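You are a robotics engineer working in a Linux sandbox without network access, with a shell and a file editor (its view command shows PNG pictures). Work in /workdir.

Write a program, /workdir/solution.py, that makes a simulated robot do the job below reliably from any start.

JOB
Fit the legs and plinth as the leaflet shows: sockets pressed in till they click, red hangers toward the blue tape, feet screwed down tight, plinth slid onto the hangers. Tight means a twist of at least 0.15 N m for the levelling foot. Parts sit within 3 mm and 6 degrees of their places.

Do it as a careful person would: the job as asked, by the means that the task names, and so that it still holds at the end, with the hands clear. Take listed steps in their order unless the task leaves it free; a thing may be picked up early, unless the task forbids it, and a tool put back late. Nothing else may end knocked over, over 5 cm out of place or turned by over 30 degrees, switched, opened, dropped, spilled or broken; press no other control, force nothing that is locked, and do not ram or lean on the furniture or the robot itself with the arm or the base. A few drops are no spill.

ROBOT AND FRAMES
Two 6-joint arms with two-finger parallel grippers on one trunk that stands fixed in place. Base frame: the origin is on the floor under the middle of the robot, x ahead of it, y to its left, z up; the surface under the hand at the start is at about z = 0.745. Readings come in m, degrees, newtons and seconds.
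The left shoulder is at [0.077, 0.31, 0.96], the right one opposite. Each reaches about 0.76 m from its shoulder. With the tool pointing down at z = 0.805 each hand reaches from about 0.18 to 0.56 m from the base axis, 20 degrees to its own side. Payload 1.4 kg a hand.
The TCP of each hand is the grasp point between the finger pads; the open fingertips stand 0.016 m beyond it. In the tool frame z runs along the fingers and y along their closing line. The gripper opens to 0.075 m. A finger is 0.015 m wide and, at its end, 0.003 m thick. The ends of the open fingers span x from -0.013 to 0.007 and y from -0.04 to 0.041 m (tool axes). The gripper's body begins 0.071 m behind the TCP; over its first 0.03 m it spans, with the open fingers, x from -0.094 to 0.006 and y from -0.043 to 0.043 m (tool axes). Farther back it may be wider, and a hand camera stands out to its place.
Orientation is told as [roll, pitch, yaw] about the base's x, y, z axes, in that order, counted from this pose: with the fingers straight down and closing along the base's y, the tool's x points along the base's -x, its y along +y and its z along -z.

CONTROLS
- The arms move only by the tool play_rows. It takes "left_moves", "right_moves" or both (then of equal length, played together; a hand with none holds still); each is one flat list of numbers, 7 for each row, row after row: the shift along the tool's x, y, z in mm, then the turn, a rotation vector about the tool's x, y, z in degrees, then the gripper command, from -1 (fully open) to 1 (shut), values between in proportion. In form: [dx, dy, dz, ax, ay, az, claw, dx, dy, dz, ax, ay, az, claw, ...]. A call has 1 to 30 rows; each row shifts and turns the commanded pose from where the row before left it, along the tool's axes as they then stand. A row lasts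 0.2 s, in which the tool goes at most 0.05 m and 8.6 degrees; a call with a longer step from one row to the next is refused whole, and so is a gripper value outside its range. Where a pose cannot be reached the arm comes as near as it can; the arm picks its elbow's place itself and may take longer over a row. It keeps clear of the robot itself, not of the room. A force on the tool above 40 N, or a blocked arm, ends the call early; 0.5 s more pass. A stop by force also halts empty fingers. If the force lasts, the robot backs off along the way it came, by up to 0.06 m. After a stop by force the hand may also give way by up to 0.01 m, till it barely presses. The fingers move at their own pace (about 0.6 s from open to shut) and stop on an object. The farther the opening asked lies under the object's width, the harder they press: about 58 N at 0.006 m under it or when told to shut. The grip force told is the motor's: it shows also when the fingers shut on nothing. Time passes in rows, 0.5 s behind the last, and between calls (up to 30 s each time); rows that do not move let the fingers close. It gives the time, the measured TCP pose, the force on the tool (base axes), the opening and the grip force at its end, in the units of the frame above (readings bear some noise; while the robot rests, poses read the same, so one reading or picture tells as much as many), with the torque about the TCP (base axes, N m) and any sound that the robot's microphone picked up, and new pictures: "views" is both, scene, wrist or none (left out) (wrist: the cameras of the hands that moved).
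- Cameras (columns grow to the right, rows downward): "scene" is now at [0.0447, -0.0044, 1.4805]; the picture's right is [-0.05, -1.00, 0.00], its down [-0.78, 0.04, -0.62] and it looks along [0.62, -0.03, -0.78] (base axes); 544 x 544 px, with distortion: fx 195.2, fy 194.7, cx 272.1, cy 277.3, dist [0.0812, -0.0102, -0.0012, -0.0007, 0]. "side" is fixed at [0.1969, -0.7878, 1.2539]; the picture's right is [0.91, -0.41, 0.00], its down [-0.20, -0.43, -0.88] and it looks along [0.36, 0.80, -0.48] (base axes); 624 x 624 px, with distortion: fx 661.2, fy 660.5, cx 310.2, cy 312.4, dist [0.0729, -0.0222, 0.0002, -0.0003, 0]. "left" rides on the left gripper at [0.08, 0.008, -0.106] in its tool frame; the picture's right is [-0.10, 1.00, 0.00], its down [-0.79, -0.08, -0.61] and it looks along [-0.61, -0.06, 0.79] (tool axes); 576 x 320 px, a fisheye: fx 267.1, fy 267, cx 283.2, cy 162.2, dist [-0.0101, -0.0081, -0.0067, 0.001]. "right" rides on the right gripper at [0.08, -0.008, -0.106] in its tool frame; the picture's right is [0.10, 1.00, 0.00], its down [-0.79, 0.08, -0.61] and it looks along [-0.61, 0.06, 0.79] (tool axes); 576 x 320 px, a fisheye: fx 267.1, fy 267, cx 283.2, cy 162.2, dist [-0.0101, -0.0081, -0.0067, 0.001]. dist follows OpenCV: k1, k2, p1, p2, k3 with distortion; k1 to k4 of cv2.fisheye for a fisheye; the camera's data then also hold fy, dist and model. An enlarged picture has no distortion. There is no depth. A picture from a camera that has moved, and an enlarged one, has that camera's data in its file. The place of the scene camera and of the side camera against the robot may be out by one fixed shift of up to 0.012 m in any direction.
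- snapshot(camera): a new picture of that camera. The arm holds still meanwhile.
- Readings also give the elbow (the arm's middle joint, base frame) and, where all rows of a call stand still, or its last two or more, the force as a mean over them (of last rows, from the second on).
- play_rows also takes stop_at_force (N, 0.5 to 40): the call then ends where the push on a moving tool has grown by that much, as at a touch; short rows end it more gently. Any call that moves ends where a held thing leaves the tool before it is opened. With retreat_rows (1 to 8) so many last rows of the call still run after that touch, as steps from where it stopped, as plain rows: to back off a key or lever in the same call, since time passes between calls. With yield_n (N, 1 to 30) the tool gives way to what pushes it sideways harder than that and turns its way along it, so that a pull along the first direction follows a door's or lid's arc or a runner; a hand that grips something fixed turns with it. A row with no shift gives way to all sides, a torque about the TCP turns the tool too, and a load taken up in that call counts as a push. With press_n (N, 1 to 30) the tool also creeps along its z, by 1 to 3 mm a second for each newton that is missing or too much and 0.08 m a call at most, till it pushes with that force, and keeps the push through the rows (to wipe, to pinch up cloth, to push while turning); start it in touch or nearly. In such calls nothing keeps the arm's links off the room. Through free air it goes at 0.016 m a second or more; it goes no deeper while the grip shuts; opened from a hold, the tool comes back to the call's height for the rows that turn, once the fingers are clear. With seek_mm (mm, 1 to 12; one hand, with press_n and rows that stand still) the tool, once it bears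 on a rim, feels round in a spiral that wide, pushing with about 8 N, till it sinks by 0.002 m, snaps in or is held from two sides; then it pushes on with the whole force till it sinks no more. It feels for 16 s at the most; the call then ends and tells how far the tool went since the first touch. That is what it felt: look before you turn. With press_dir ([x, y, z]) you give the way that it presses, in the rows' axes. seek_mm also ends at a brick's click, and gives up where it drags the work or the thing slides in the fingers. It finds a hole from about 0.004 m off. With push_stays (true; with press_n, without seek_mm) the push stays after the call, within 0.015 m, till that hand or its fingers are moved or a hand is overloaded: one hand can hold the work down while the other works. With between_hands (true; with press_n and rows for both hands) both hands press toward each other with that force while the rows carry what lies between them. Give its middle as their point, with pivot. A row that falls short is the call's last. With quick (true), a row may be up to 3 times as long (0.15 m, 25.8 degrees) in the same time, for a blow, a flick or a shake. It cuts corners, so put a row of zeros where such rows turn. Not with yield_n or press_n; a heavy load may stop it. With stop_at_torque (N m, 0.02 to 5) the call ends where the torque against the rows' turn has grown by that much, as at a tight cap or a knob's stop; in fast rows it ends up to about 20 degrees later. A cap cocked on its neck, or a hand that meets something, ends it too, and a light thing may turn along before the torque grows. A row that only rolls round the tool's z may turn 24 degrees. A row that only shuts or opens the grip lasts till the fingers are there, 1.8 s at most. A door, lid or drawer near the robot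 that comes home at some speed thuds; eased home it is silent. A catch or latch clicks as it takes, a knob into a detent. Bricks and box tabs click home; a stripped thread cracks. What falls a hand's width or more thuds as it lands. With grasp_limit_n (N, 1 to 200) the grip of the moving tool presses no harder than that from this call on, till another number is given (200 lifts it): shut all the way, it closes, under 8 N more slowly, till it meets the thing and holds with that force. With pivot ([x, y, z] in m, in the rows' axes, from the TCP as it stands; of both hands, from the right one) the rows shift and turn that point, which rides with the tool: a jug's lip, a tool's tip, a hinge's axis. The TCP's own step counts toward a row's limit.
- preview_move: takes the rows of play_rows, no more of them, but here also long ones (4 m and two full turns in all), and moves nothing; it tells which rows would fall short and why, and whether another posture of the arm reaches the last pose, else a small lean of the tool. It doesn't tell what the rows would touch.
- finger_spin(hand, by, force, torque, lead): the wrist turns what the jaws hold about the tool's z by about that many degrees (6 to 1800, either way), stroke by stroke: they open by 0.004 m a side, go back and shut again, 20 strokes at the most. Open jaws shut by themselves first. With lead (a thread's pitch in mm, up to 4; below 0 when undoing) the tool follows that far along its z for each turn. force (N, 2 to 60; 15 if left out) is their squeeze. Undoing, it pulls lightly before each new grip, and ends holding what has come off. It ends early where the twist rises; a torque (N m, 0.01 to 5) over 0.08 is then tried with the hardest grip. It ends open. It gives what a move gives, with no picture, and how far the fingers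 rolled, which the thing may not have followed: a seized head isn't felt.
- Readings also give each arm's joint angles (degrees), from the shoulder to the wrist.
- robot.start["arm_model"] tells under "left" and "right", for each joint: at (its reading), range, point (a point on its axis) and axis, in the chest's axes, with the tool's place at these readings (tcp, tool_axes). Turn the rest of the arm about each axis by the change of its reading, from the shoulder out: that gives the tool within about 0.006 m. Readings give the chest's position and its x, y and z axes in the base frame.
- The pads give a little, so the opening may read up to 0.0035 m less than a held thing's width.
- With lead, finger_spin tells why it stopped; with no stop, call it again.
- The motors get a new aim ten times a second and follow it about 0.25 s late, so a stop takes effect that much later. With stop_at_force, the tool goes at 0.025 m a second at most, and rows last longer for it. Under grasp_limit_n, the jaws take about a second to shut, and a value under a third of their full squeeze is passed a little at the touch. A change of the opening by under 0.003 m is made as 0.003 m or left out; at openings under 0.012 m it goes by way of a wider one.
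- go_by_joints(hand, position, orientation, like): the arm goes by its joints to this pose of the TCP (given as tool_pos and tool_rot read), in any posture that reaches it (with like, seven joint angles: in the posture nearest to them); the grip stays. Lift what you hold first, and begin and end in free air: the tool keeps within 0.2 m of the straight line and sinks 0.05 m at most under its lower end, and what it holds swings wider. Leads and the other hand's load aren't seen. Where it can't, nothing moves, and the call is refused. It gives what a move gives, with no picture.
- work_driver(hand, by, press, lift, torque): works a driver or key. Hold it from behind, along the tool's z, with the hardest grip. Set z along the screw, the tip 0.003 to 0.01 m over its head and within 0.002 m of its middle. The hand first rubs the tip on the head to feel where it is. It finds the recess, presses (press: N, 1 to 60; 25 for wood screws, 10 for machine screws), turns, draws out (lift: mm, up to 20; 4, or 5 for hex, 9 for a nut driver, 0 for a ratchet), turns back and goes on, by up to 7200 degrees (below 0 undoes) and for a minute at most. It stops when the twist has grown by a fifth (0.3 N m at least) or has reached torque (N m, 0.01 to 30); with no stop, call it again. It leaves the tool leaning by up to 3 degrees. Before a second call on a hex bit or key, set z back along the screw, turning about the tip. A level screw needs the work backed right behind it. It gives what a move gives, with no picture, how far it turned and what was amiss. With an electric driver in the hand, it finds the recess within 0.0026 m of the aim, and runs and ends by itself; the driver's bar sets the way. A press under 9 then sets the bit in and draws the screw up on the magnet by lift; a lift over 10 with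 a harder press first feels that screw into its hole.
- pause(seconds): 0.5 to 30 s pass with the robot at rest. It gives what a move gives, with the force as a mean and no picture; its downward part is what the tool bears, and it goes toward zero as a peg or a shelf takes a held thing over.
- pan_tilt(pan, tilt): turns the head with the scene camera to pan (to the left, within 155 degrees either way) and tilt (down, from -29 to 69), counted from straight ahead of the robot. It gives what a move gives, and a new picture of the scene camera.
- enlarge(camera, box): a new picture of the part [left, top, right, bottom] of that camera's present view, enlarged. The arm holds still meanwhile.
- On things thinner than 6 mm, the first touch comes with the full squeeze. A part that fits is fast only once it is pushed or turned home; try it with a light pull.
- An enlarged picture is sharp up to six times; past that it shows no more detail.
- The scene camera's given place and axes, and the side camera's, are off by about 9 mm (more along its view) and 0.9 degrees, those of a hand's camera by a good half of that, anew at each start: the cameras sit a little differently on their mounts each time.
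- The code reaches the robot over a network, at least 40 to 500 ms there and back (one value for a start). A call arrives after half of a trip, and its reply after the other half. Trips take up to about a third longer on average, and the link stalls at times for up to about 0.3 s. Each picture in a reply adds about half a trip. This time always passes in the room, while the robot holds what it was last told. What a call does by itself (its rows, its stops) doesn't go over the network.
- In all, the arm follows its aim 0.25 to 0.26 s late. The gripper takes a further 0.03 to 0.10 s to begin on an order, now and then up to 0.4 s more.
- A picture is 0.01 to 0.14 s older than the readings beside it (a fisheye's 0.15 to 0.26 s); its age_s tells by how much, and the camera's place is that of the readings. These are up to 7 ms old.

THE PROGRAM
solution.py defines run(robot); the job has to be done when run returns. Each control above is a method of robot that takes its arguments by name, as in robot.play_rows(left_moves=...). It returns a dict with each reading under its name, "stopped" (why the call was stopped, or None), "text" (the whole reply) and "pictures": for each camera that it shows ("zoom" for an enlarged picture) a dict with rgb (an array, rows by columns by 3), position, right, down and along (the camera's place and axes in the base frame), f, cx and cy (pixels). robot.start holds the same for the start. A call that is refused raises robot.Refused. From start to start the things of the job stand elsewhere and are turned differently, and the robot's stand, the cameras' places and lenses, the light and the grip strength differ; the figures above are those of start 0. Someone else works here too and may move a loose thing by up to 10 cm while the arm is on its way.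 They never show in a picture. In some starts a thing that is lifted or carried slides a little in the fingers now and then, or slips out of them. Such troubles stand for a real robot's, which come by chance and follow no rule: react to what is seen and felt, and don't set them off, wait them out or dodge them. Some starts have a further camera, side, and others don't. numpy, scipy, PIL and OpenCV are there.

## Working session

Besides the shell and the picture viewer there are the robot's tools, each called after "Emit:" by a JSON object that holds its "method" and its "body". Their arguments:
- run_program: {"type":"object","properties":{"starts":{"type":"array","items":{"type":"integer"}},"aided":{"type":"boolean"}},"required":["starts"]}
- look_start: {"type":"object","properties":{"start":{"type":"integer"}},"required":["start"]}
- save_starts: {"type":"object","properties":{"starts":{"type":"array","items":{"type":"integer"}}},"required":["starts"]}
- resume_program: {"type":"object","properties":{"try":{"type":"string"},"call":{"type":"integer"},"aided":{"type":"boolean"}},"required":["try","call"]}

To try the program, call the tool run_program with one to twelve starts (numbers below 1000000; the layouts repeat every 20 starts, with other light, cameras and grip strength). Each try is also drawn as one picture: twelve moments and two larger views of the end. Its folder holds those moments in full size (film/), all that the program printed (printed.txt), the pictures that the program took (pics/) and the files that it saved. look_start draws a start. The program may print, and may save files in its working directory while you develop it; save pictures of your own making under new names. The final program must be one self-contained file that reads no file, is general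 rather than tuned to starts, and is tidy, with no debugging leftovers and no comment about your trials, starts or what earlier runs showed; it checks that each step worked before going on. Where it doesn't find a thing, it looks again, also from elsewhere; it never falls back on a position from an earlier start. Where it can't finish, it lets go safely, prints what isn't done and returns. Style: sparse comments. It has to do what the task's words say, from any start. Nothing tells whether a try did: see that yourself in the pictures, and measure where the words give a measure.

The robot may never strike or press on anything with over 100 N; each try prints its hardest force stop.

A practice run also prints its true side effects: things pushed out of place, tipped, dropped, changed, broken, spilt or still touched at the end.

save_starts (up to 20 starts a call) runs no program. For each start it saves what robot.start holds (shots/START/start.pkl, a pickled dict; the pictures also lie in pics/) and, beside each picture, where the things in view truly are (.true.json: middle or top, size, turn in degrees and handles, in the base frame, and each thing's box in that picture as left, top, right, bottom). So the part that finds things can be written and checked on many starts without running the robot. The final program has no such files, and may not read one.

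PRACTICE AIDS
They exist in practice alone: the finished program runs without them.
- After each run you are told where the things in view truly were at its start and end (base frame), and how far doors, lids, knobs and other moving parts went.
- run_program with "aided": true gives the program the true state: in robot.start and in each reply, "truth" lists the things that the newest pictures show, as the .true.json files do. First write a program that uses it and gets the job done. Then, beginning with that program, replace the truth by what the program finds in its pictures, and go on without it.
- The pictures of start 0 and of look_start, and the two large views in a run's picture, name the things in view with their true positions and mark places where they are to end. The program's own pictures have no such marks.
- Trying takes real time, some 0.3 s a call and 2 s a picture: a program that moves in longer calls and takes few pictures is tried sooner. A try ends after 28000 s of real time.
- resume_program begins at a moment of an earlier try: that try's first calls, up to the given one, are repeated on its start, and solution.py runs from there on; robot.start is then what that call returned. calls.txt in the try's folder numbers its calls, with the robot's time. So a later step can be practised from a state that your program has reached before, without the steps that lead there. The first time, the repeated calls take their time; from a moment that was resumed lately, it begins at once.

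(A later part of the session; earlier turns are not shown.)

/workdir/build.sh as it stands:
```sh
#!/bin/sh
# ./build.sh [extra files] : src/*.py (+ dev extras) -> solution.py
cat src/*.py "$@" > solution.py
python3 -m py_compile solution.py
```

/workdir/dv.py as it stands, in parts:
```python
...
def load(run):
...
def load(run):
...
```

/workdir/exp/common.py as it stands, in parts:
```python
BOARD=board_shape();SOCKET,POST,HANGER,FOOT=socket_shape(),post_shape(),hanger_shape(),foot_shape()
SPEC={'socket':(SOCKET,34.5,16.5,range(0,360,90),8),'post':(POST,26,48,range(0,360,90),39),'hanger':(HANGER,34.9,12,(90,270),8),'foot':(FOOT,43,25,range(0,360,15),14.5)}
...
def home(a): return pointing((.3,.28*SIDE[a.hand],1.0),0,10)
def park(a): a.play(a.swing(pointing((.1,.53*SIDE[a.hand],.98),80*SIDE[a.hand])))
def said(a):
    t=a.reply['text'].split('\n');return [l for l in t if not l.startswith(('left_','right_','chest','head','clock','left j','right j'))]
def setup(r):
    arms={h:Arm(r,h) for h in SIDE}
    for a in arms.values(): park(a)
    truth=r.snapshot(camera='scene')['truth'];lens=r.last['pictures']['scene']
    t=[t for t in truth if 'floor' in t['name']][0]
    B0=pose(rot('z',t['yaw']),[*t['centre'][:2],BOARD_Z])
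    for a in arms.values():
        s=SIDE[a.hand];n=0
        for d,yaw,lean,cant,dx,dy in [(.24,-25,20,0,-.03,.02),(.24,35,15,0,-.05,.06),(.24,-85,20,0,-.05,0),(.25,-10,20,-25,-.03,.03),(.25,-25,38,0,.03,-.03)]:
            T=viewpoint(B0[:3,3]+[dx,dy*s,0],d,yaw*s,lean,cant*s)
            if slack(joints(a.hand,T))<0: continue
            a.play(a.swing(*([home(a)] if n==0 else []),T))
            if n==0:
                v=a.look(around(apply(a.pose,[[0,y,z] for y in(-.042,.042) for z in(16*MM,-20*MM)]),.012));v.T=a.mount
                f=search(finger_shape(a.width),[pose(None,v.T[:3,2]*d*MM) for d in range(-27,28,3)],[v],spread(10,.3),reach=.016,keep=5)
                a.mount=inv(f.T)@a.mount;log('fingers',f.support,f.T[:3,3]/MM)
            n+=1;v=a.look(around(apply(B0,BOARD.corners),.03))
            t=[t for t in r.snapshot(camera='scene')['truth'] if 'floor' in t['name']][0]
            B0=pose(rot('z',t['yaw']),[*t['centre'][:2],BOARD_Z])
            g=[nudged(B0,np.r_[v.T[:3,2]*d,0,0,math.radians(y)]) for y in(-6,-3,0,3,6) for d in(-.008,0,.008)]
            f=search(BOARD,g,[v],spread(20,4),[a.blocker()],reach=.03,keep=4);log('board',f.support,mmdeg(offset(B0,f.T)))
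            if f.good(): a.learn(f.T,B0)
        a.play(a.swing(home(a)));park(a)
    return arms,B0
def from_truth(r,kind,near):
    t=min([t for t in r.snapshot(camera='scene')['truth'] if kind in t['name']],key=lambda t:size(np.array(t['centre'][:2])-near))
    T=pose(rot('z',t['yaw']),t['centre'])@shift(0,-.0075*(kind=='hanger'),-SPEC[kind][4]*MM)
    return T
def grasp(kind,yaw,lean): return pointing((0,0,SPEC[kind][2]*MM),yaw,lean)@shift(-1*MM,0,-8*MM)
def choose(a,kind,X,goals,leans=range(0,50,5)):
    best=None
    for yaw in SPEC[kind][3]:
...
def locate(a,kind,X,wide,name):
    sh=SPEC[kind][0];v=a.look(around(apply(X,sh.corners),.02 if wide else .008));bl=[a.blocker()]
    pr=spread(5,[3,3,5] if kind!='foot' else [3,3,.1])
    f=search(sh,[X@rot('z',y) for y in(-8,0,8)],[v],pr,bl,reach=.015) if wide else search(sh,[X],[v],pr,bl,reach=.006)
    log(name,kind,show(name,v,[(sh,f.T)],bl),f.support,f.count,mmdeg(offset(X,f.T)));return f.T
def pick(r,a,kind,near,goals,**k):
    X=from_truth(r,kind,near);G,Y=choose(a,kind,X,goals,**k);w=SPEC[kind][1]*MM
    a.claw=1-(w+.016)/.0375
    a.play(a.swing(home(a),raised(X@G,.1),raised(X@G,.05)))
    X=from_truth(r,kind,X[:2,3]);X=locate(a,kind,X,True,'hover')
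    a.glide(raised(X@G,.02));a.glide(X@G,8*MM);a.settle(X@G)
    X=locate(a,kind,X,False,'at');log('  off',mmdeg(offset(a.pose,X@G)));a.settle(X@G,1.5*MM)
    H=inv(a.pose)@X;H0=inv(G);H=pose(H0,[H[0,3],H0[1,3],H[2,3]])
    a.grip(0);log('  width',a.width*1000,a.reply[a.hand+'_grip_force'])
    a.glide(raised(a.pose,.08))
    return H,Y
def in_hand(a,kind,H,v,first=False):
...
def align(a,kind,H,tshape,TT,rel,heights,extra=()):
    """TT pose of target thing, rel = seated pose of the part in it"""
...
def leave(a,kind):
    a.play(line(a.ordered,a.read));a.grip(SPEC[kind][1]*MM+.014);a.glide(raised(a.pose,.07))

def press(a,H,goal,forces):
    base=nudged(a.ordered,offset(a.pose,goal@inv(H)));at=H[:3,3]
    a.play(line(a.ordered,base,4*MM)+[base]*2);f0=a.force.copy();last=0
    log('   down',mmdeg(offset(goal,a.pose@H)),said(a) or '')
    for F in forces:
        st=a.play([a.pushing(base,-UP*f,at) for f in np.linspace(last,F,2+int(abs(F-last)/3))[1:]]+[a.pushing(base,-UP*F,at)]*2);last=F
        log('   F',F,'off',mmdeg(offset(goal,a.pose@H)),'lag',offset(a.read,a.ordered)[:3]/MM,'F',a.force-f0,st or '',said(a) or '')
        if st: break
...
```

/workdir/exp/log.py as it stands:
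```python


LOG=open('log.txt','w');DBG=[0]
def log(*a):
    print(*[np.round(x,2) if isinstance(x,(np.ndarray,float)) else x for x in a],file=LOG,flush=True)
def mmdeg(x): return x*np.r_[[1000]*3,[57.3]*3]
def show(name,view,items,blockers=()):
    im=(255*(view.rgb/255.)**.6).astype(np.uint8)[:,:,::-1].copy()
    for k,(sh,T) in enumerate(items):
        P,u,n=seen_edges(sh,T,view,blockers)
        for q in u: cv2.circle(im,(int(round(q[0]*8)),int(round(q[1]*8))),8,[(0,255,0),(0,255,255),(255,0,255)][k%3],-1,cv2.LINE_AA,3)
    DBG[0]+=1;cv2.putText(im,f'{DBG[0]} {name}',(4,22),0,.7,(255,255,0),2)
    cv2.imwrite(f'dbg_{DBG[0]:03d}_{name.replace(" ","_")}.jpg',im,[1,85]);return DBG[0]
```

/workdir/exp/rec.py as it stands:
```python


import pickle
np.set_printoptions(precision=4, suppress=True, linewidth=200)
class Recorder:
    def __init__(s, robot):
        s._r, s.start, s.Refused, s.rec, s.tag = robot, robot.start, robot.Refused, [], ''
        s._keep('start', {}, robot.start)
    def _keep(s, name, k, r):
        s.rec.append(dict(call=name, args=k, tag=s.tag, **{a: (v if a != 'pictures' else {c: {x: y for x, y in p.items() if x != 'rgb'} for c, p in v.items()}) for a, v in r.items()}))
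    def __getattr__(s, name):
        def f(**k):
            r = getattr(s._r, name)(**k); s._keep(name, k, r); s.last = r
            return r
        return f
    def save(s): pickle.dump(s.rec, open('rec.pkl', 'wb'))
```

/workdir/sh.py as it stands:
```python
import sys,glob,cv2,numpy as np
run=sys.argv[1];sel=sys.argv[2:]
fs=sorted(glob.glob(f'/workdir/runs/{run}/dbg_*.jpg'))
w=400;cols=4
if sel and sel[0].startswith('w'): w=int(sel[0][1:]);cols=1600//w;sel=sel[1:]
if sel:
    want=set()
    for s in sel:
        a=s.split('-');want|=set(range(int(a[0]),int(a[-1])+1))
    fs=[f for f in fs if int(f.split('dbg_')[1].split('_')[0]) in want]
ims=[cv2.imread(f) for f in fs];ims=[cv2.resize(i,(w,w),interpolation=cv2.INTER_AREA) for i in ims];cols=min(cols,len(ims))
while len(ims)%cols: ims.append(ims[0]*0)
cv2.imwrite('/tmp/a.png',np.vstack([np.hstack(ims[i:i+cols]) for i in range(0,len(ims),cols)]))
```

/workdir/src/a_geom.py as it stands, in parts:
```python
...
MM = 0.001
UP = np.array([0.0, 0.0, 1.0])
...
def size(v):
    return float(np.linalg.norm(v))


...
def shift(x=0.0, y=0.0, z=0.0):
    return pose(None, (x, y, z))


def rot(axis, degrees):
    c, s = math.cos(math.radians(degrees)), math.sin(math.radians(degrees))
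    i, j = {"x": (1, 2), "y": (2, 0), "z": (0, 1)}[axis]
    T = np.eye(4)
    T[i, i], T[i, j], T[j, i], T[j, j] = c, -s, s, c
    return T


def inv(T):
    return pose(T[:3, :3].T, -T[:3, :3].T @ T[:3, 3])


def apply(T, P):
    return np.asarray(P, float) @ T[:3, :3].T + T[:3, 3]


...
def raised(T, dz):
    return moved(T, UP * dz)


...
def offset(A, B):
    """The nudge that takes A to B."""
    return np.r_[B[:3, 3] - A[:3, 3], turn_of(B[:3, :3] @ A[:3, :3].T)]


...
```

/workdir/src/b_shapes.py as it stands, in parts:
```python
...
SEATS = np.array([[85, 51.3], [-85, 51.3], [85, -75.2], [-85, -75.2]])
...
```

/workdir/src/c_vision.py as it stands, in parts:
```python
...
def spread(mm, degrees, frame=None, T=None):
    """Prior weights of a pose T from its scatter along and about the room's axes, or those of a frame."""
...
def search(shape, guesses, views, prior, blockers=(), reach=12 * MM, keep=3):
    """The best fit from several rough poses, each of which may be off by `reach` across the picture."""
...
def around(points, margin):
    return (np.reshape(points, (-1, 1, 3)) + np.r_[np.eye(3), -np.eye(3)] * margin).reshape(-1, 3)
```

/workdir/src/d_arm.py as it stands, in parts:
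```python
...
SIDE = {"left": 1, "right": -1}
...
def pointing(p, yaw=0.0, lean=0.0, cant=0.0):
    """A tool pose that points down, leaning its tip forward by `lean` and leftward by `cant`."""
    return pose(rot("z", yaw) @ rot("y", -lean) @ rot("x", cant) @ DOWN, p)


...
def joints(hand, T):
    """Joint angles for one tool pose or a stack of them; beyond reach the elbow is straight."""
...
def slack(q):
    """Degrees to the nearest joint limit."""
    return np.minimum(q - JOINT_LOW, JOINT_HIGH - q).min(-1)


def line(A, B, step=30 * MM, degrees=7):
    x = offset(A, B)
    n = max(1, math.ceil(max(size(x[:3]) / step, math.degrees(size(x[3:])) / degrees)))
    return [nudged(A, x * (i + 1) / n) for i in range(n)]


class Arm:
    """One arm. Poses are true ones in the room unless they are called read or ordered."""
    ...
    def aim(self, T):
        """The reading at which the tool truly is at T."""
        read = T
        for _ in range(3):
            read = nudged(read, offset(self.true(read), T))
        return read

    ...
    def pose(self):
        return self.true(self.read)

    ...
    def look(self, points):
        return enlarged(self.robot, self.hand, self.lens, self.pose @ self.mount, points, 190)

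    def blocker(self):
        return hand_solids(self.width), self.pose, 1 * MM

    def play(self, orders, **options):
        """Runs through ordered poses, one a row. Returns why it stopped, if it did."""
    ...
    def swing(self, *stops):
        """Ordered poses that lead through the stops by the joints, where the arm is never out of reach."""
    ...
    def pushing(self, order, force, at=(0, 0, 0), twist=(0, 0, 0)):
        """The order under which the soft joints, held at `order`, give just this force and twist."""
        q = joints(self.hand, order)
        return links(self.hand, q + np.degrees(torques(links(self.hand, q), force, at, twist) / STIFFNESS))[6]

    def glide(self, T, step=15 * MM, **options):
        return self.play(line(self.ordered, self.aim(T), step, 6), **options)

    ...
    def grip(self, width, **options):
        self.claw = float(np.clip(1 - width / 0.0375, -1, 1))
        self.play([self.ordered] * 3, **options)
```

```bash
cd /workdir; tail -n +13 runs/011_start18/log.txt | cut -c1-230
```

```text
choose socket (90, 45, np.float64(28.405000863284364))
hover socket 1 0.93 236 [ 2.47  3.08 -3.04  0.67 -0.16  0.14]
at socket 2 0.64 222 [ 2.56 -1.03  1.88  1.92 -0.76 -0.73]
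  off [ 2.49 -2.43  1.77  1.83 -0.86 -0.96]
  width 33.4 56.0
  in hand 0.36 199 [-0.91  0.27  4.53  0.34 -3.79 -0.13]
  target 3 1.0 82 [ 2.34 -0.99  1.31 -0.13 -0.2   0.23] part off [ 1.62  2.03 33.01 -0.29 -3.7  -0.23]
  in hand 0.12 196 [-0.42  0.86  0.86  0.22 -0.46 -0.18]
  target 4 1.0 42 [ 1.36  1.3   1.4  -0.19  0.24 -0.05] part off [-1.76  0.83  7.48  0.08 -0.19 -0.02]
  final off [-0.08  0.9  12.33  0.07  0.12 -0.02]
   down [ 0.46 -0.09  2.42 -0.16  0.21 -0.02] 
   F 5 off [ -6.78   3.67 -10.31   1.12   2.03  -0.22] lag [-13.85  11.65 -24.56] F [-2.62  3.13  3.69]  
   F 10 off [ -7.5    3.62 -12.04   0.81   2.02  -0.37] lag [-34.11  27.2  -53.44] F [ 1.57 -1.76  7.67]  
   F 15 off [ -9.5    4.96 -14.66   0.88   2.42  -0.41] lag [-54.65  42.93 -78.37] F [ 0.03  0.04 12.5 ]  
   F 20 off [-2.01  0.33 -7.44 -0.01  0.31  0.11] lag [0. 0. 0.] F [ 1.18 -1.61 17.39] stopped in row 4 (left hand): the arm was blocked (hand on something outside); the commanded pose is now the measured one ['stops so far: 1', '
  in hand 0.19 191 [ 0.1   1.14  1.48 -0.33  0.29  0.25]
seated socket 6 0.15 237 [ 1.25  3.06 -1.88 -0.19  2.18 -0.68]
([0.373, 0.207, 0.772], -159.0, 0)
choose post (180, 45, np.float64(15.625047553605427))
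hover post 7 0.95 158 [-0.15  3.27 -2.21  1.05  1.06  0.58]
at post 8 0.97 158 [-0.42 -1.59  1.6  -0.45 -1.18  1.26]
  off [-2.2  -0.4   0.58 -0.21 -1.09  1.18]
  width 25.3 56.2
  in hand 1.0 56 [-0.09  0.33  0.02 -0.13  1.93  0.14]
  target 9 0.13 155 [ 0.3  -3.15  4.43 -0.1   0.04  0.13] part off [-9.53  9.14 20.74  1.86  5.28 -0.89]
  in hand 1.0 55 [-0.06  0.01  0.21 -0.05  0.41  0.13]
  target 10 0.13 199 [-0.21  1.2  -3.28  0.01 -0.08  0.03] part off [ 0.37 -2.05 33.81  0.06  0.54 -0.15]
  final off [-0.02 -0.52 27.85 -0.2  -0.07 -0.04]
   down [ 0.2  -0.15  7.02 -0.19 -0.28 -0.14] ['stops so far: 1']
   F 5 off [-8.62  6.79 -5.91  1.1   1.66 -0.39] lag [ -6.77   4.65 -16.16] F [ 2.17 -2.53  4.08]  ['stops so far: 1']
   F 15 off [-4.83  2.45 -2.38  0.2   0.34 -0.21] lag [0. 0. 0.] F [ 2.44 -2.33 13.16] stopped in row 6 (left hand): the arm was blocked; the commanded pose is now the measured one ['stops so far: 2', 'stopped in row 6 (left hand)
seated post 11 0.54 158 [-4.72  3.67  2.8   0.32 -1.82 -2.81]
([0.517, -0.085, 0.813], 178.0, 0)
choose foot (15, 30, np.float64(21.24796514952449))
hover foot 12 0.98 132 [-0.03  0.53  0.7   0.12  0.22  0.  ]
at foot 13 0.92 140 [ 0.28 -0.68 -0.53 -0.25 -0.03  0.  ]
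  off [ 0.21 -1.21 -0.21 -0.32  0.22  0.07]
  width 41.4 56.3
  in hand 0.95 124 [-0.49 -0.1  -0.53  0.11 -0.23 -0.  ]
  target 14 0.92 184 [ 0.95 -0.22  1.3  -0.02 -0.18 -0.98] part off [-3.46  0.6  29.59 -0.27  0.74  1.14]
  in hand 0.96 124 [-0.   -0.    0.04 -0.01  0.02  0.  ]
  target 15 0.95 165 [-0.26 -0.32  0.24 -0.12 -0.16 -0.7 ] part off [-0.21  0.41 19.01  0.07  0.37  0.79]
  final off [ 0.56 -0.17 22.76 -0.25 -0.21 -0.33]
   down [-0.07 -0.51  2.36 -0.13 -0.17 -0.28] ['stops so far: 2']
   F 4 off [-0.83 -0.55  0.11 -0.25  0.13 -0.13] lag [ -8.26  -1.87 -15.73] F [-0.12 -0.76  3.02]  ['stops so far: 2']
   F 0 off [-0.3  -0.53  0.95 -0.21 -0.13 -0.13] lag [ 0.74 -0.08 -0.01] F [-0.56 -0.7  -1.12]  ['stops so far: 2']
([0.517, -0.086, 0.863], -49.0, 1)
[(-120, -61), (-90, -37), (-60, -23), (-30, -6), (0, 31), (30, 51), (60, 57), (90, 49), (120, 29)]
   turned out of reach 41.4 [4.1 2.  6. ] [-0.03  0.14  0.  ] [0. 0. 0. 0. 0. 0.] ['right hand out of reach, approached as far as the arm can: row 5 (row 5: joint 4 at its end (1 is at the shoulder); short by 0.003 m and 5.0 degre
stroke 0 16 0.94 0.57 [-1.03  1.75 12.09  0.4   0.25]
   turned out of reach 42.1 [6.2 4.4 4.9] [ 0.01 -0.05  0.  ] [0. 0. 0. 0. 0. 0.] ['right hand out of reach, approached as far as the arm can: row 9 (row 9: joint 4 at its end (1 is at the shoulder); short by 0.003 m and 5.0 degre
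stroke 1 17 0.77 0.78 [-1.29  1.37 12.71  1.65  2.28]
   turned out of reach 42.3 [-5.  -3.7  1.5] [-0.01 -0.05  0.06] [0. 0. 0. 0. 0. 0.] ['right hand out of reach, approached as far as the arm can: row 9 (row 9: joint 4 at its end (1 is at the shoulder); short by 0.002 m and 5.0 de
stroke 2 18 0.96 0.52 [-3.57 -2.67 11.58  1.06  0.34]
   turned out of reach 42.3 [-4.8 -4.1  0.9] [ 0.02 -0.05  0.02] [0. 0. 0. 0. 0. 0.] ['right hand out of reach, approached as far as the arm can: row 9 (row 9: joint 4 at its end (1 is at the shoulder); short by 0.002 m and 5.0 de
stroke 3 19 0.75 0.52 [-0.51  1.52 10.59  1.13  1.37]
   turned out of reach 43.0 [1.7 1.2 4.4] [-0.02 -0.07  0.  ] [0. 0. 0. 0. 0. 0.] ['right hand out of reach, approached as far as the arm can: row 9 (row 9: joint 4 at its end (1 is at the shoulder); short by 0.003 m and 6.0 degre
stroke 4 20 0.94 0.52 [ 0.81 -4.46  9.32  0.88  0.6 ]
   turned out of reach 41.6 [-1.1 -0.5  2. ] [ 0.02 -0.02  0.01] [0. 0. 0. 0. 0. 0.] ['right hand out of reach, approached as far as the arm can: row 9 (row 9: joint 4 at its end (1 is at the shoulder); short by 0.002 m and 5.0 de
stroke 5 21 0.68 0.42 [-10.27  -3.99  12.38   1.68   2.75]
   turned out of reach 43.2 [3.2 2.3 4.1] [0.02 0.   0.04] [0. 0. 0. 0. 0. 0.] ['right hand out of reach, approached as far as the arm can: row 9 (row 9: joint 4 at its end (1 is at the shoulder); short by 0.0 m and 3.0 degrees)',
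stroke 6 22 0.48 0.18 [-8.53 -6.74  5.15  2.96  3.02]
   turned None 0.0 [-5.6 -4.2  0. ] [-0.01  0.    0.06] [11.14  4.31 13.46 -0.41 -1.36 -2.18] ['stops so far: 2'] ([0.448, -0.025, 0.795], -120.0, 85)
stroke 7 23 0.48 0.18 [-10.22  -8.7    3.76   3.77   2.31]
   turned None 0.0 [-6.8 -4.5 -0.3] [-0.01 -0.04  0.01] [10.04  5.43 13.74 -0.46 -1.28 -2.03] ['stops so far: 2'] ([0.448, -0.025, 0.795], -120.0, 85)
stroke 8 24 0.47 0.21 [-13.    -8.91   4.45   4.79   2.47]
   turned None 0.7 [-5.6 -3.2 -0.8] [-0.01 -0.02  0.04] [10.39  4.56 14.13 -0.28 -1.38 -2.43] ['stops so far: 2'] ([0.448, -0.025, 0.795], -120.0, 85)
stroke 9 25 0.45 0.21 [-12.82  -8.18   5.3    5.02   2.16]
   turned None 0.7 [6.  4.3 1. ] [-0.04  0.06  0.04] [ 9.73  3.72 12.59 -0.63 -1.18 -2.33] ['stops so far: 2'] ([0.448, -0.025, 0.795], -120.0, 85)
stroke 10 26 0.49 0.22 [-13.75  -8.65   4.96   4.72   2.57]
   turned None 0.0 [-1.7 -1.4  0.4] [-0.03 -0.01  0.05] [10.29  3.51 13.35 -0.45 -1.28 -2.63] ['stops so far: 2'] ([0.448, -0.025, 0.795], -120.0, 85)
stroke 11 27 0.47 0.24 [-13.    -8.49   4.2    4.59   3.15]
   turned None 0.0 [-3.9 -2.9  0.5] [ 0.07  0.   -0.03] [11.31  5.01 13.47 -0.67 -1.1  -2.28] ['stops so far: 2'] ([0.448, -0.025, 0.795], -120.0, 85)
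stroke 12 28 0.46 0.2 [-14.15  -8.84   4.27   5.33   3.18]
   turned None 0.0 [4.7 2.3 1.6] [-0.04  0.04  0.02] [ 9.1   4.5  12.22 -0.58 -1.05 -2.58] ['stops so far: 2'] ([0.448, -0.025, 0.795], -120.0, 85)
stroke 13 29 0.48 0.23 [-14.05  -8.25   4.87   5.07   2.75]
   turned None 0.0 [-5.1 -4.1 -0.8] [ 0.02 -0.02  0.02] [10.96  5.27 12.99 -0.58 -1.05 -2.38] ['stops so far: 2'] ([0.448, -0.025, 0.795], -120.0, 85)
stroke 14 30 0.45 0.19 [-14.98  -8.01   5.24   5.2    2.87]
   turned None 0.0 [3.6 1.4 0.8] [-0.02  0.01  0.03] [ 8.89  6.08 14.65 -0.58 -1.25 -2.18] ['stops so far: 2'] ([0.448, -0.025, 0.795], -120.0, 85)
stroke 15 31 0.49 0.23 [-15.47  -8.82   5.12   4.91   3.05]
   turned None 0.0 [-7.3 -5.2 -0.7] [-0.05 -0.03  0.1 ] [10.24  5.95 12.95 -0.41 -1.16 -2.18] ['stops so far: 2'] ([0.448, -0.025, 0.795], -120.0, 85)
stroke 16 32 0.46 0.2 [-17.08  -8.84   7.07   4.9    3.52]
   turned None 0.7 [-5.4 -4.7 -0.9] [0.07 0.   0.02] [ 9.98  5.19 13.9  -0.58 -1.05 -2.48] ['stops so far: 2'] ([0.448, -0.025, 0.795], -120.0, 85)
stroke 17 33 0.49 0.2 [-18.1   -8.65   7.4    5.34   3.55]
   turned None 0.0 [-2.7 -2.4 -0.4] [0.03 0.03 0.02] [ 8.8   5.58 14.25 -0.62 -1.18 -2.43] ['stops so far: 2'] ([0.448, -0.025, 0.795], -120.0, 85)
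stroke 18 34 0.48 0.19 [-18.51  -8.66   7.23   5.52   3.82]
   turned None 0.0 [6.8 4.5 0. ] [0.01 0.08 0.04] [ 8.84  4.57 14.96 -0.49 -1.01 -2.38] ['stops so far: 2'] ([0.448, -0.025, 0.795], -120.0, 85)
stroke 19 35 0.48 0.23 [-17.78  -8.54   5.81   5.33   3.52]
   turned None 0.0 [-5.6 -4.2 -1.6] [-0.01 -0.03  0.04] [ 9.77  4.68 15.15 -0.49 -1.21 -2.48] ['stops so far: 2'] ([0.448, -0.025, 0.795], -120.0, 85)
stroke 20 36 0.47 0.19 [-17.89  -8.71   5.81   5.46   3.4 ]
   turned None 0.0 [-8.8 -6.  -1.2] [-0.02 -0.04  0.01] [ 8.32  5.39 13.84 -0.58 -1.26 -2.28] ['stops so far: 2'] ([0.448, -0.025, 0.795], -120.0, 85)
stroke 21 37 0.49 0.18 [-17.25  -8.57   5.69   5.41   3.53]
   turned None 0.0 [-0.2 -0.5  0.1] [0.   0.02 0.07] [ 8.09  5.08 14.86 -0.71 -1.23 -2.23] ['stops so far: 2'] ([0.448, -0.025, 0.795], -120.0, 85)
stroke 22 38 0.45 0.21 [-17.38  -7.95   7.47   6.23   3.02]
   turned None 0.0 [-4.5 -3.6 -0.6] [ 0.01 -0.01 -0.01] [ 8.09  4.33 14.38 -0.58 -1.06 -2.48] ['stops so far: 2'] ([0.448, -0.025, 0.795], -120.0, 85)
stroke 23 39 0.45 0.17 [-17.57  -6.16   7.24   6.13   2.92]
   turned None 0.0 [-4.7 -2.  -1.6] [-0.01 -0.06 -0.03] [ 7.83  5.9  14.23 -0.5  -1.41 -2.28] ['stops so far: 2'] ([0.448, -0.025, 0.795], -120.0, 85)
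stroke 24 40 0.46 0.21 [-14.23  -5.35   6.49   6.41   2.68]
   turned None 0.5 [-7.8 -5.1 -0.4] [-0.02 -0.1  -0.02] [ 8.88  5.23 14.41 -0.54 -1.13 -2.03] ['stops so far: 2'] ([0.448, -0.025, 0.795], -120.0, 85)
stroke 25 41 0.46 0.17 [-14.73  -5.71   6.7    6.21   2.38]
```

```bash
cd /workdir; python3 sh.py 011_start18 1-4 12-15; python3 - <<'E'
import pickle
rec=pickle.load(open('/workdir/runs/011_start18/rec.pkl','rb'))
for i,r in enumerate(rec[:135]):
    if r['call']=='play_rows' and 'left_moves' in r['args'] and 38<i<75: print(i,len(r['args']['left_moves'])//7,r['left_tool_pos'],r['left_width'],r['left_grip_force'],r['left_joint angles'],r['stopped'] or '')
    elif r['stopped']: print(i,r['stopped'],r['left_joint angles'],rec[i-1]['left_joint angles'])
E
```

```text
41 29 [0.5551, 0.3012, 0.8426] 0.0499 0.0 [-0.9, 29.3, 0.0, 110.5, -5.7, 87.8, -0.1] 
44 3 [0.5603, 0.303, 0.8092] 0.0499 0.0 [-1.0, 34.8, 0.0, 111.2, -12.2, 87.9, -0.5] 
45 3 [0.5599, 0.304, 0.7897] 0.0499 0.0 [-1.1, 37.7, 0.0, 111.8, -15.7, 87.9, -0.5] 
46 1 [0.5592, 0.3049, 0.7862] 0.0499 0.1 [-1.0, 38.2, 0.0, 111.8, -15.8, 88.6, -0.5] 
48 1 [0.5623, 0.3021, 0.7882] 0.0499 0.0 [-0.1, 38.2, 0.0, 112.1, -17.2, 90.1, -1.6] 
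49 3 [0.5622, 0.3018, 0.7881] 0.0334 56.0 [0.0, 38.2, 0.0, 112.0, -17.1, 90.2, -1.8] 
50 6 [0.5616, 0.3026, 0.8667] 0.0 43.0 [-0.1, 27.3, 0.0, 107.8, -1.9, 90.2, -1.8] stopped in row 6 (left hand): the held thing left the tool; the commanded pose is now the measured one
51 30 [0.517, -0.0945, 0.8654] 0.0 43.1 [46.5, 57.4, 0.0, 52.9, 33.6, 119.6, 36.8] 
52 1 [0.5167, -0.094, 0.8351] 0.0 43.2 [46.4, 58.8, 0.0, 57.4, 27.7, 119.6, 36.8] 
54 3 [0.5168, -0.0975, 0.8196] 0.0 42.9 [46.1, 63.3, 0.0, 50.6, 33.0, 117.8, 38.2] 
55 1 [0.5168, -0.0965, 0.8172] 0.0 43.5 [46.0, 63.5, 0.0, 50.7, 32.9, 117.8, 38.1] 
56 1 [0.5166, -0.0954, 0.8147] 0.0 43.2 [45.9, 64.3, 0.0, 49.3, 34.3, 117.5, 38.1] 
57 1 [0.5156, -0.0949, 0.8117] 0.0 42.8 [45.9, 64.0, 0.0, 50.6, 33.1, 117.3, 38.1] 
59 1 [0.5176, -0.0964, 0.8205] 0.0 43.2 [45.8, 63.9, 0.0, 48.8, 34.7, 117.3, 38.1] 
60 1 [0.5184, -0.0967, 0.8216] 0.0 43.2 [45.7, 64.1, 0.0, 48.2, 35.2, 117.0, 38.1] 
61 1 [0.5174, -0.0948, 0.8166] 0.0 43.3 [45.7, 64.3, 0.0, 48.6, 35.0, 117.0, 38.1] 
62 6 [0.518, -0.0957, 0.8067] 0.0 43.3 [45.6, 65.2, 0.0, 49.2, 33.4, 116.7, 38.1] 
63 4 [0.5116, -0.0925, 0.794] 0.0 43.0 [45.7, 66.5, 0.0, 48.8, 34.8, 116.3, 38.3] 
64 4 [0.5109, -0.0924, 0.7923] 0.0 43.2 [45.7, 66.0, 0.0, 50.2, 33.6, 116.1, 38.2] 
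65 4 [0.5091, -0.0911, 0.7897] 0.0 43.8 [45.7, 65.9, 0.0, 50.8, 33.5, 115.9, 38.3] 
66 4 [0.5156, -0.0954, 0.7968] 0.0 43.5 [45.8, 65.6, 0.0, 50.6, 32.0, 116.9, 38.4] stopped in row 4 (left hand): the arm was blocked (hand on something outside); the commanded pose is now the measured one
68 1 [0.5123, -0.0939, 0.7949] 0.0 43.6 [45.7, 65.6, 0.0, 50.6, 32.9, 116.3, 38.4] 
69 3 [0.5124, -0.0851, 0.7958] 0.0481 0.1 [45.4, 65.5, 0.0, 50.3, 34.7, 117.1, 37.6] 
70 5 [0.5084, -0.0809, 0.8573] 0.0483 0.1 [45.1, 63.5, 0.0, 39.2, 49.7, 115.9, 37.4] 
74 23 [0.5842, 0.3968, 0.8602] 0.0421 0.0 [-15.2, 38.3, 0.0, 88.4, 14.8, 68.5, -23.7] 
98 stopped in row 6 (left hand): the arm was blocked; the commanded pose is now the measured one [46.0, 57.3, 0.0, 60.4, 25.6, 118.5, 36.4] [45.8, 57.8, 0.0, 59.7, 27.3, 118.1, 36.2]
```

View /tmp/a.png

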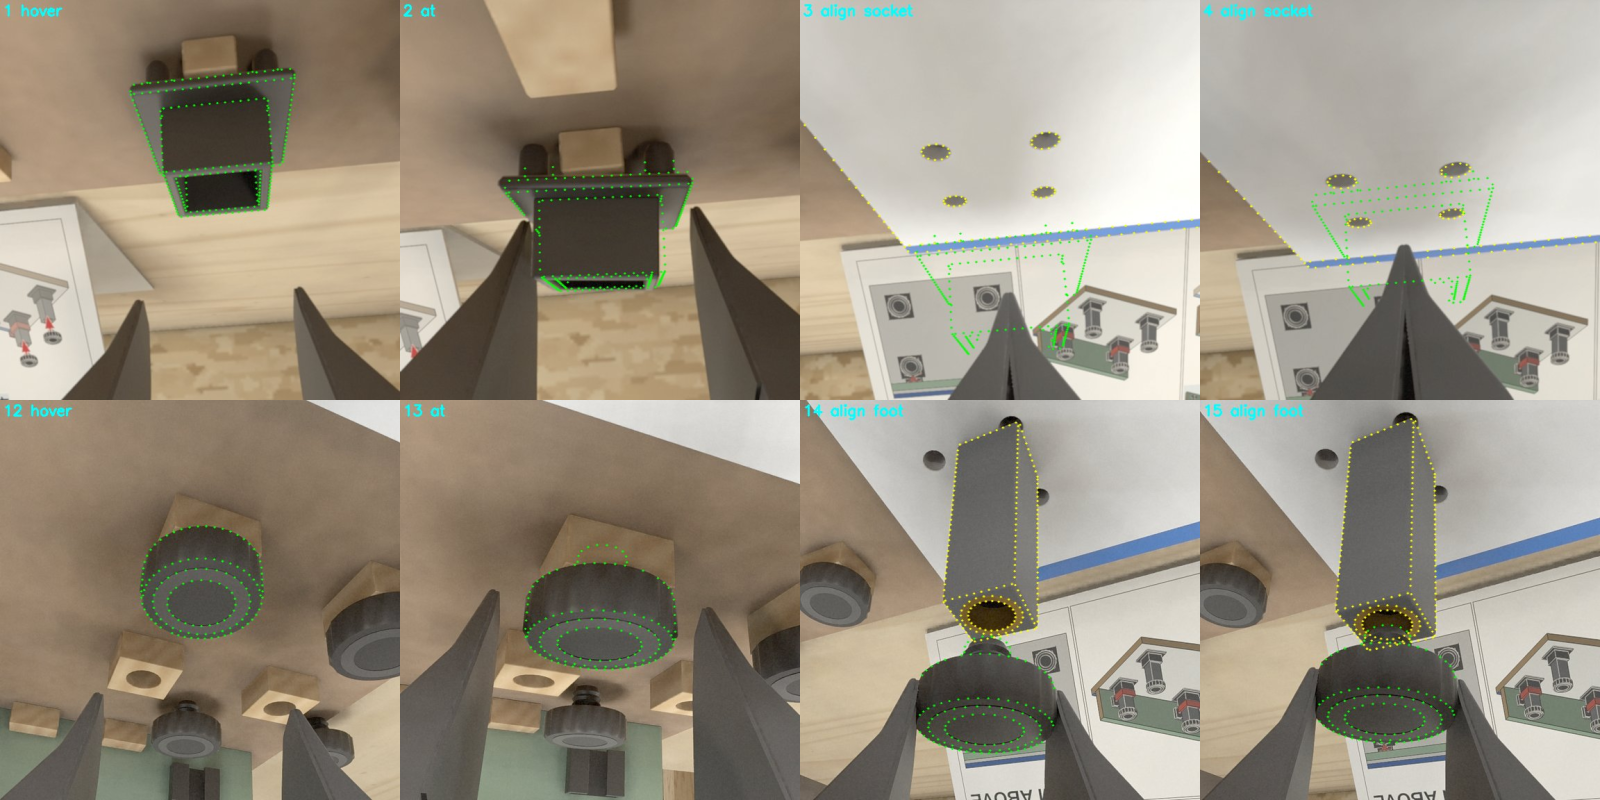

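```bash
cd /workdir
python3 - <<'E'
s=open('exp/common.py').read()
s=s.replace("[(.24,-25,20,0,-.03,.02),(.24,35,15,0,-.05,.06),(.24,-85,20,0,-.05,0),(.25,-10,20,-25,-.03,.03),(.25,-25,38,0,.03,-.03)]","[(.24,35,20,0,-.05,.06),(.24,-85,20,0,-.05,0),(.25,-25,38,0,.03,-.03)]")
s=s.replace("def grasp(kind,yaw,lean): return pointing((0,0,SPEC[kind][2]*MM),yaw,lean)@shift(-1*MM,0,-8*MM)",
"""def grasp(kind,yaw,lean):
    G=pointing((0,0,0),yaw,lean)@shift(2*MM,0,-2*MM);low=apply(G,np.array([[7,0,16],[-4,0,16]])*MM)[:,2].min()
    return raised(G,{'socket':6,'post':36,'hanger':2.5,'foot':15}[kind]*MM-low)""")
s=s.replace("    a.glide(raised(a.pose,.08))\n    return H,Y","    st=a.glide(raised(a.pose,.08))\n    if a.width<w-.005:\n        log('LOST',st);a.grip(.06);return pick(r,a,kind,X[:2,3],goals,**k)\n    return H,Y")
s=s.replace("return [l for l in t if not l.startswith(('left_','right_','chest','head','clock','left j','right j'))]","return [l[:150] for l in t if not l.startswith(('left_','right_','chest','head','clock','left j','right j','stops so','stopped'))]")
s+='''
def nearest(r,a,kind,goals,**k):
    best=None
    for t in r.snapshot(camera='scene')['truth']:
        if kind in t['name'] and t['tilt']<4 and t['centre'][2]<{'socket':.776,'post':.795,'foot':.772,'hanger':.765}[kind] and t['centre'][1]*SIDE[a.hand]>.1:
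            d=abs(size(np.array(t['centre'][:2])-[.06,.3*SIDE[a.hand]])-.4)
            if best is None or d<best[0]: best=(d,t['centre'][:2])
    return pick(r,a,kind,best[1],goals,**k)
def tr(r,kind,near):
    t=min([t for t in r.snapshot(camera='scene')['truth'] if kind in t['name']],key=lambda t:size(np.array(t['centre'][:2])-near[:2]))
    return t['centre'],t['yaw'],t['tilt']
'''
open('exp/common.py','w').write(s)
E
cat > exp/e8.py <<'E'
def run(robot):
    r=Recorder(robot)
    try: go(r)
    finally: r.save()
def go(r):
    arms,B=setup(r);L,R=arms['left'],arms['right']
    sym=lambda T:[T@rot('z',y) for y in range(0,360,90)]
    var=int(r.start['pictures']['scene']['f']*10)%2;log('variant',var)
    H,Y=nearest(r,L,'socket',sym(B@shift(*SEATS[0]*MM)),leans=[40]);rel=inv(B)@Y
    H,B1=align(L,'socket',H,BOARD,B,rel,[.035,.014])
    press(L,H,B1@rel,[5,0]);base=L.ordered;f0=L.force
    for F in(12,20,28):
        d=(L.ordered[:3,:3].T@-UP).tolist()
        rows=[L.pushing(base,-UP*f,H[:3,3]) for f in np.linspace(0,F,10)]+[L.pushing(base,-UP*F,H[:3,3])]*8 if var else [base]*18
        st=L.play(rows,press_n=F,press_dir=d);log('  press_n',F,mmdeg(offset(B1@rel,L.pose@H)),L.force-f0,L.reply['left_ft_torque'],st,said(L))
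        L.play([L.ordered]*3);log('    after',mmdeg(offset(B1@rel,L.pose@H)),L.force-f0,said(L),tr(r,'socket',Y[:3,3]))
        L.play(line(L.ordered,base)) if var else None
        L.play([L.ordered]*3);log('    back',mmdeg(offset(B1@rel,L.pose@H)),L.force-f0)
        if var: break
    L.ordered=L.read;leave(L,'socket');log(tr(r,'floor',B[:3,3]),tr(r,'socket',Y[:3,3]))
    H,Y=nearest(r,L,'socket',sym(B@shift(*SEATS[3]*MM)));rel=inv(B)@Y
    H,B1=align(L,'socket',H,BOARD,B,rel,[.035,.014])
    press(L,H,B1@rel,[5,10,14,18,22,26,30,34,0])
    leave(L,'socket');S=locate(L,'socket',B1@rel,False,'seated');log(tr(r,'socket',S[:3,3]))
    H,Y=nearest(r,L,'post',sym(S@shift(z=.004)));rel=inv(S)@Y
    H,S1=align(L,'post',H,SOCKET,S,rel,[.04,.027])
    press(L,H,S1@rel,[5,15,25,0])
    leave(L,'post');locate(L,'post',S1@rel,False,'seated');L.play(L.swing(home(L)));park(L)
    P=from_truth(r,'post',S[:2,3]);log(tr(r,'post',S[:3,3]))
    H,Y=nearest(r,R,'foot',[P@shift(z=.064)@rot('z',y) for y in range(0,360,15)],leans=[25]);rel=inv(P)@Y
    H,P1=align(R,'foot',H,POST,P,rel,[.035,.02])
    press(R,H,raised(P1@rel,.010),[4,0]);log(tr(r,'foot',S[:3,3]))
    R.play(line(R.ordered,R.read));C=(R.pose@H)[:3,3];T0=R.pose
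    about=lambda T,d: pose(None,C)@rot('z',d)@pose(None,-C)@T
    ok=[d for d in range(-160,161,8) if slack(joints('right',R.aim(about(T0,d))))>6];lo,hi=min(ok),min(max(ok),min(ok)+120);log('range',lo,hi)
    X=R.pose@H;at=0;R.grip(0,grasp_limit_n=10)
    for k in range(14):
        st=R.play([R.pushing(R.aim(about(T0,d)),-UP*2) for d in np.arange(at,lo-1,-8)])
        log('   turned',at-lo,st,R.width*1000,R.force,np.array(R.reply['right_ft_torque']),mmdeg(offset(R.read,R.ordered))[3:],said(R),tr(r,'foot',S[:3,3]))
        if R.width<.03: break
        R.claw=1-.054/.0375
        R.play([R.aim(about(T0,lo))]*4+[R.aim(about(T0,d)) for d in np.arange(lo,hi+1,8)]);at=hi
        v=R.look(around(apply(P1,[0,0,.075]),.045));bl=[R.blocker()]
        f=search(FOOT,[X],[v],spread(3,[2,2,.1]),bl,reach=.005);X=f.T;g=search(POST,[P1],[v],spread(3,.5),bl+[(FOOT.solids,X,MM)],reach=.005)
        log('stroke',k,show('stroke',v,[(FOOT,X),(POST,g.T)],bl),f.support,g.support,mmdeg(offset(g.T@rel,X))[:5])
        T0=raised(T0,X[2,3]-C[2]);C=np.r_[C[:2],X[2,3]]
        R.claw=1;R.play([R.aim(about(T0,hi))]*6)
    leave(R,'foot')
E
./build.sh exp/rec.py exp/log.py exp/common.py exp/e8.py; python3 -c "
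import pickle
for i in (18,10,6,13,12,17): print(i,int(pickle.load(open(f'shots/{i}/start.pkl','rb'))['pictures']['scene']['f']*10)%2)"
```

```text
18 1
10 1
6 1
13 0
12 1
17 0
```

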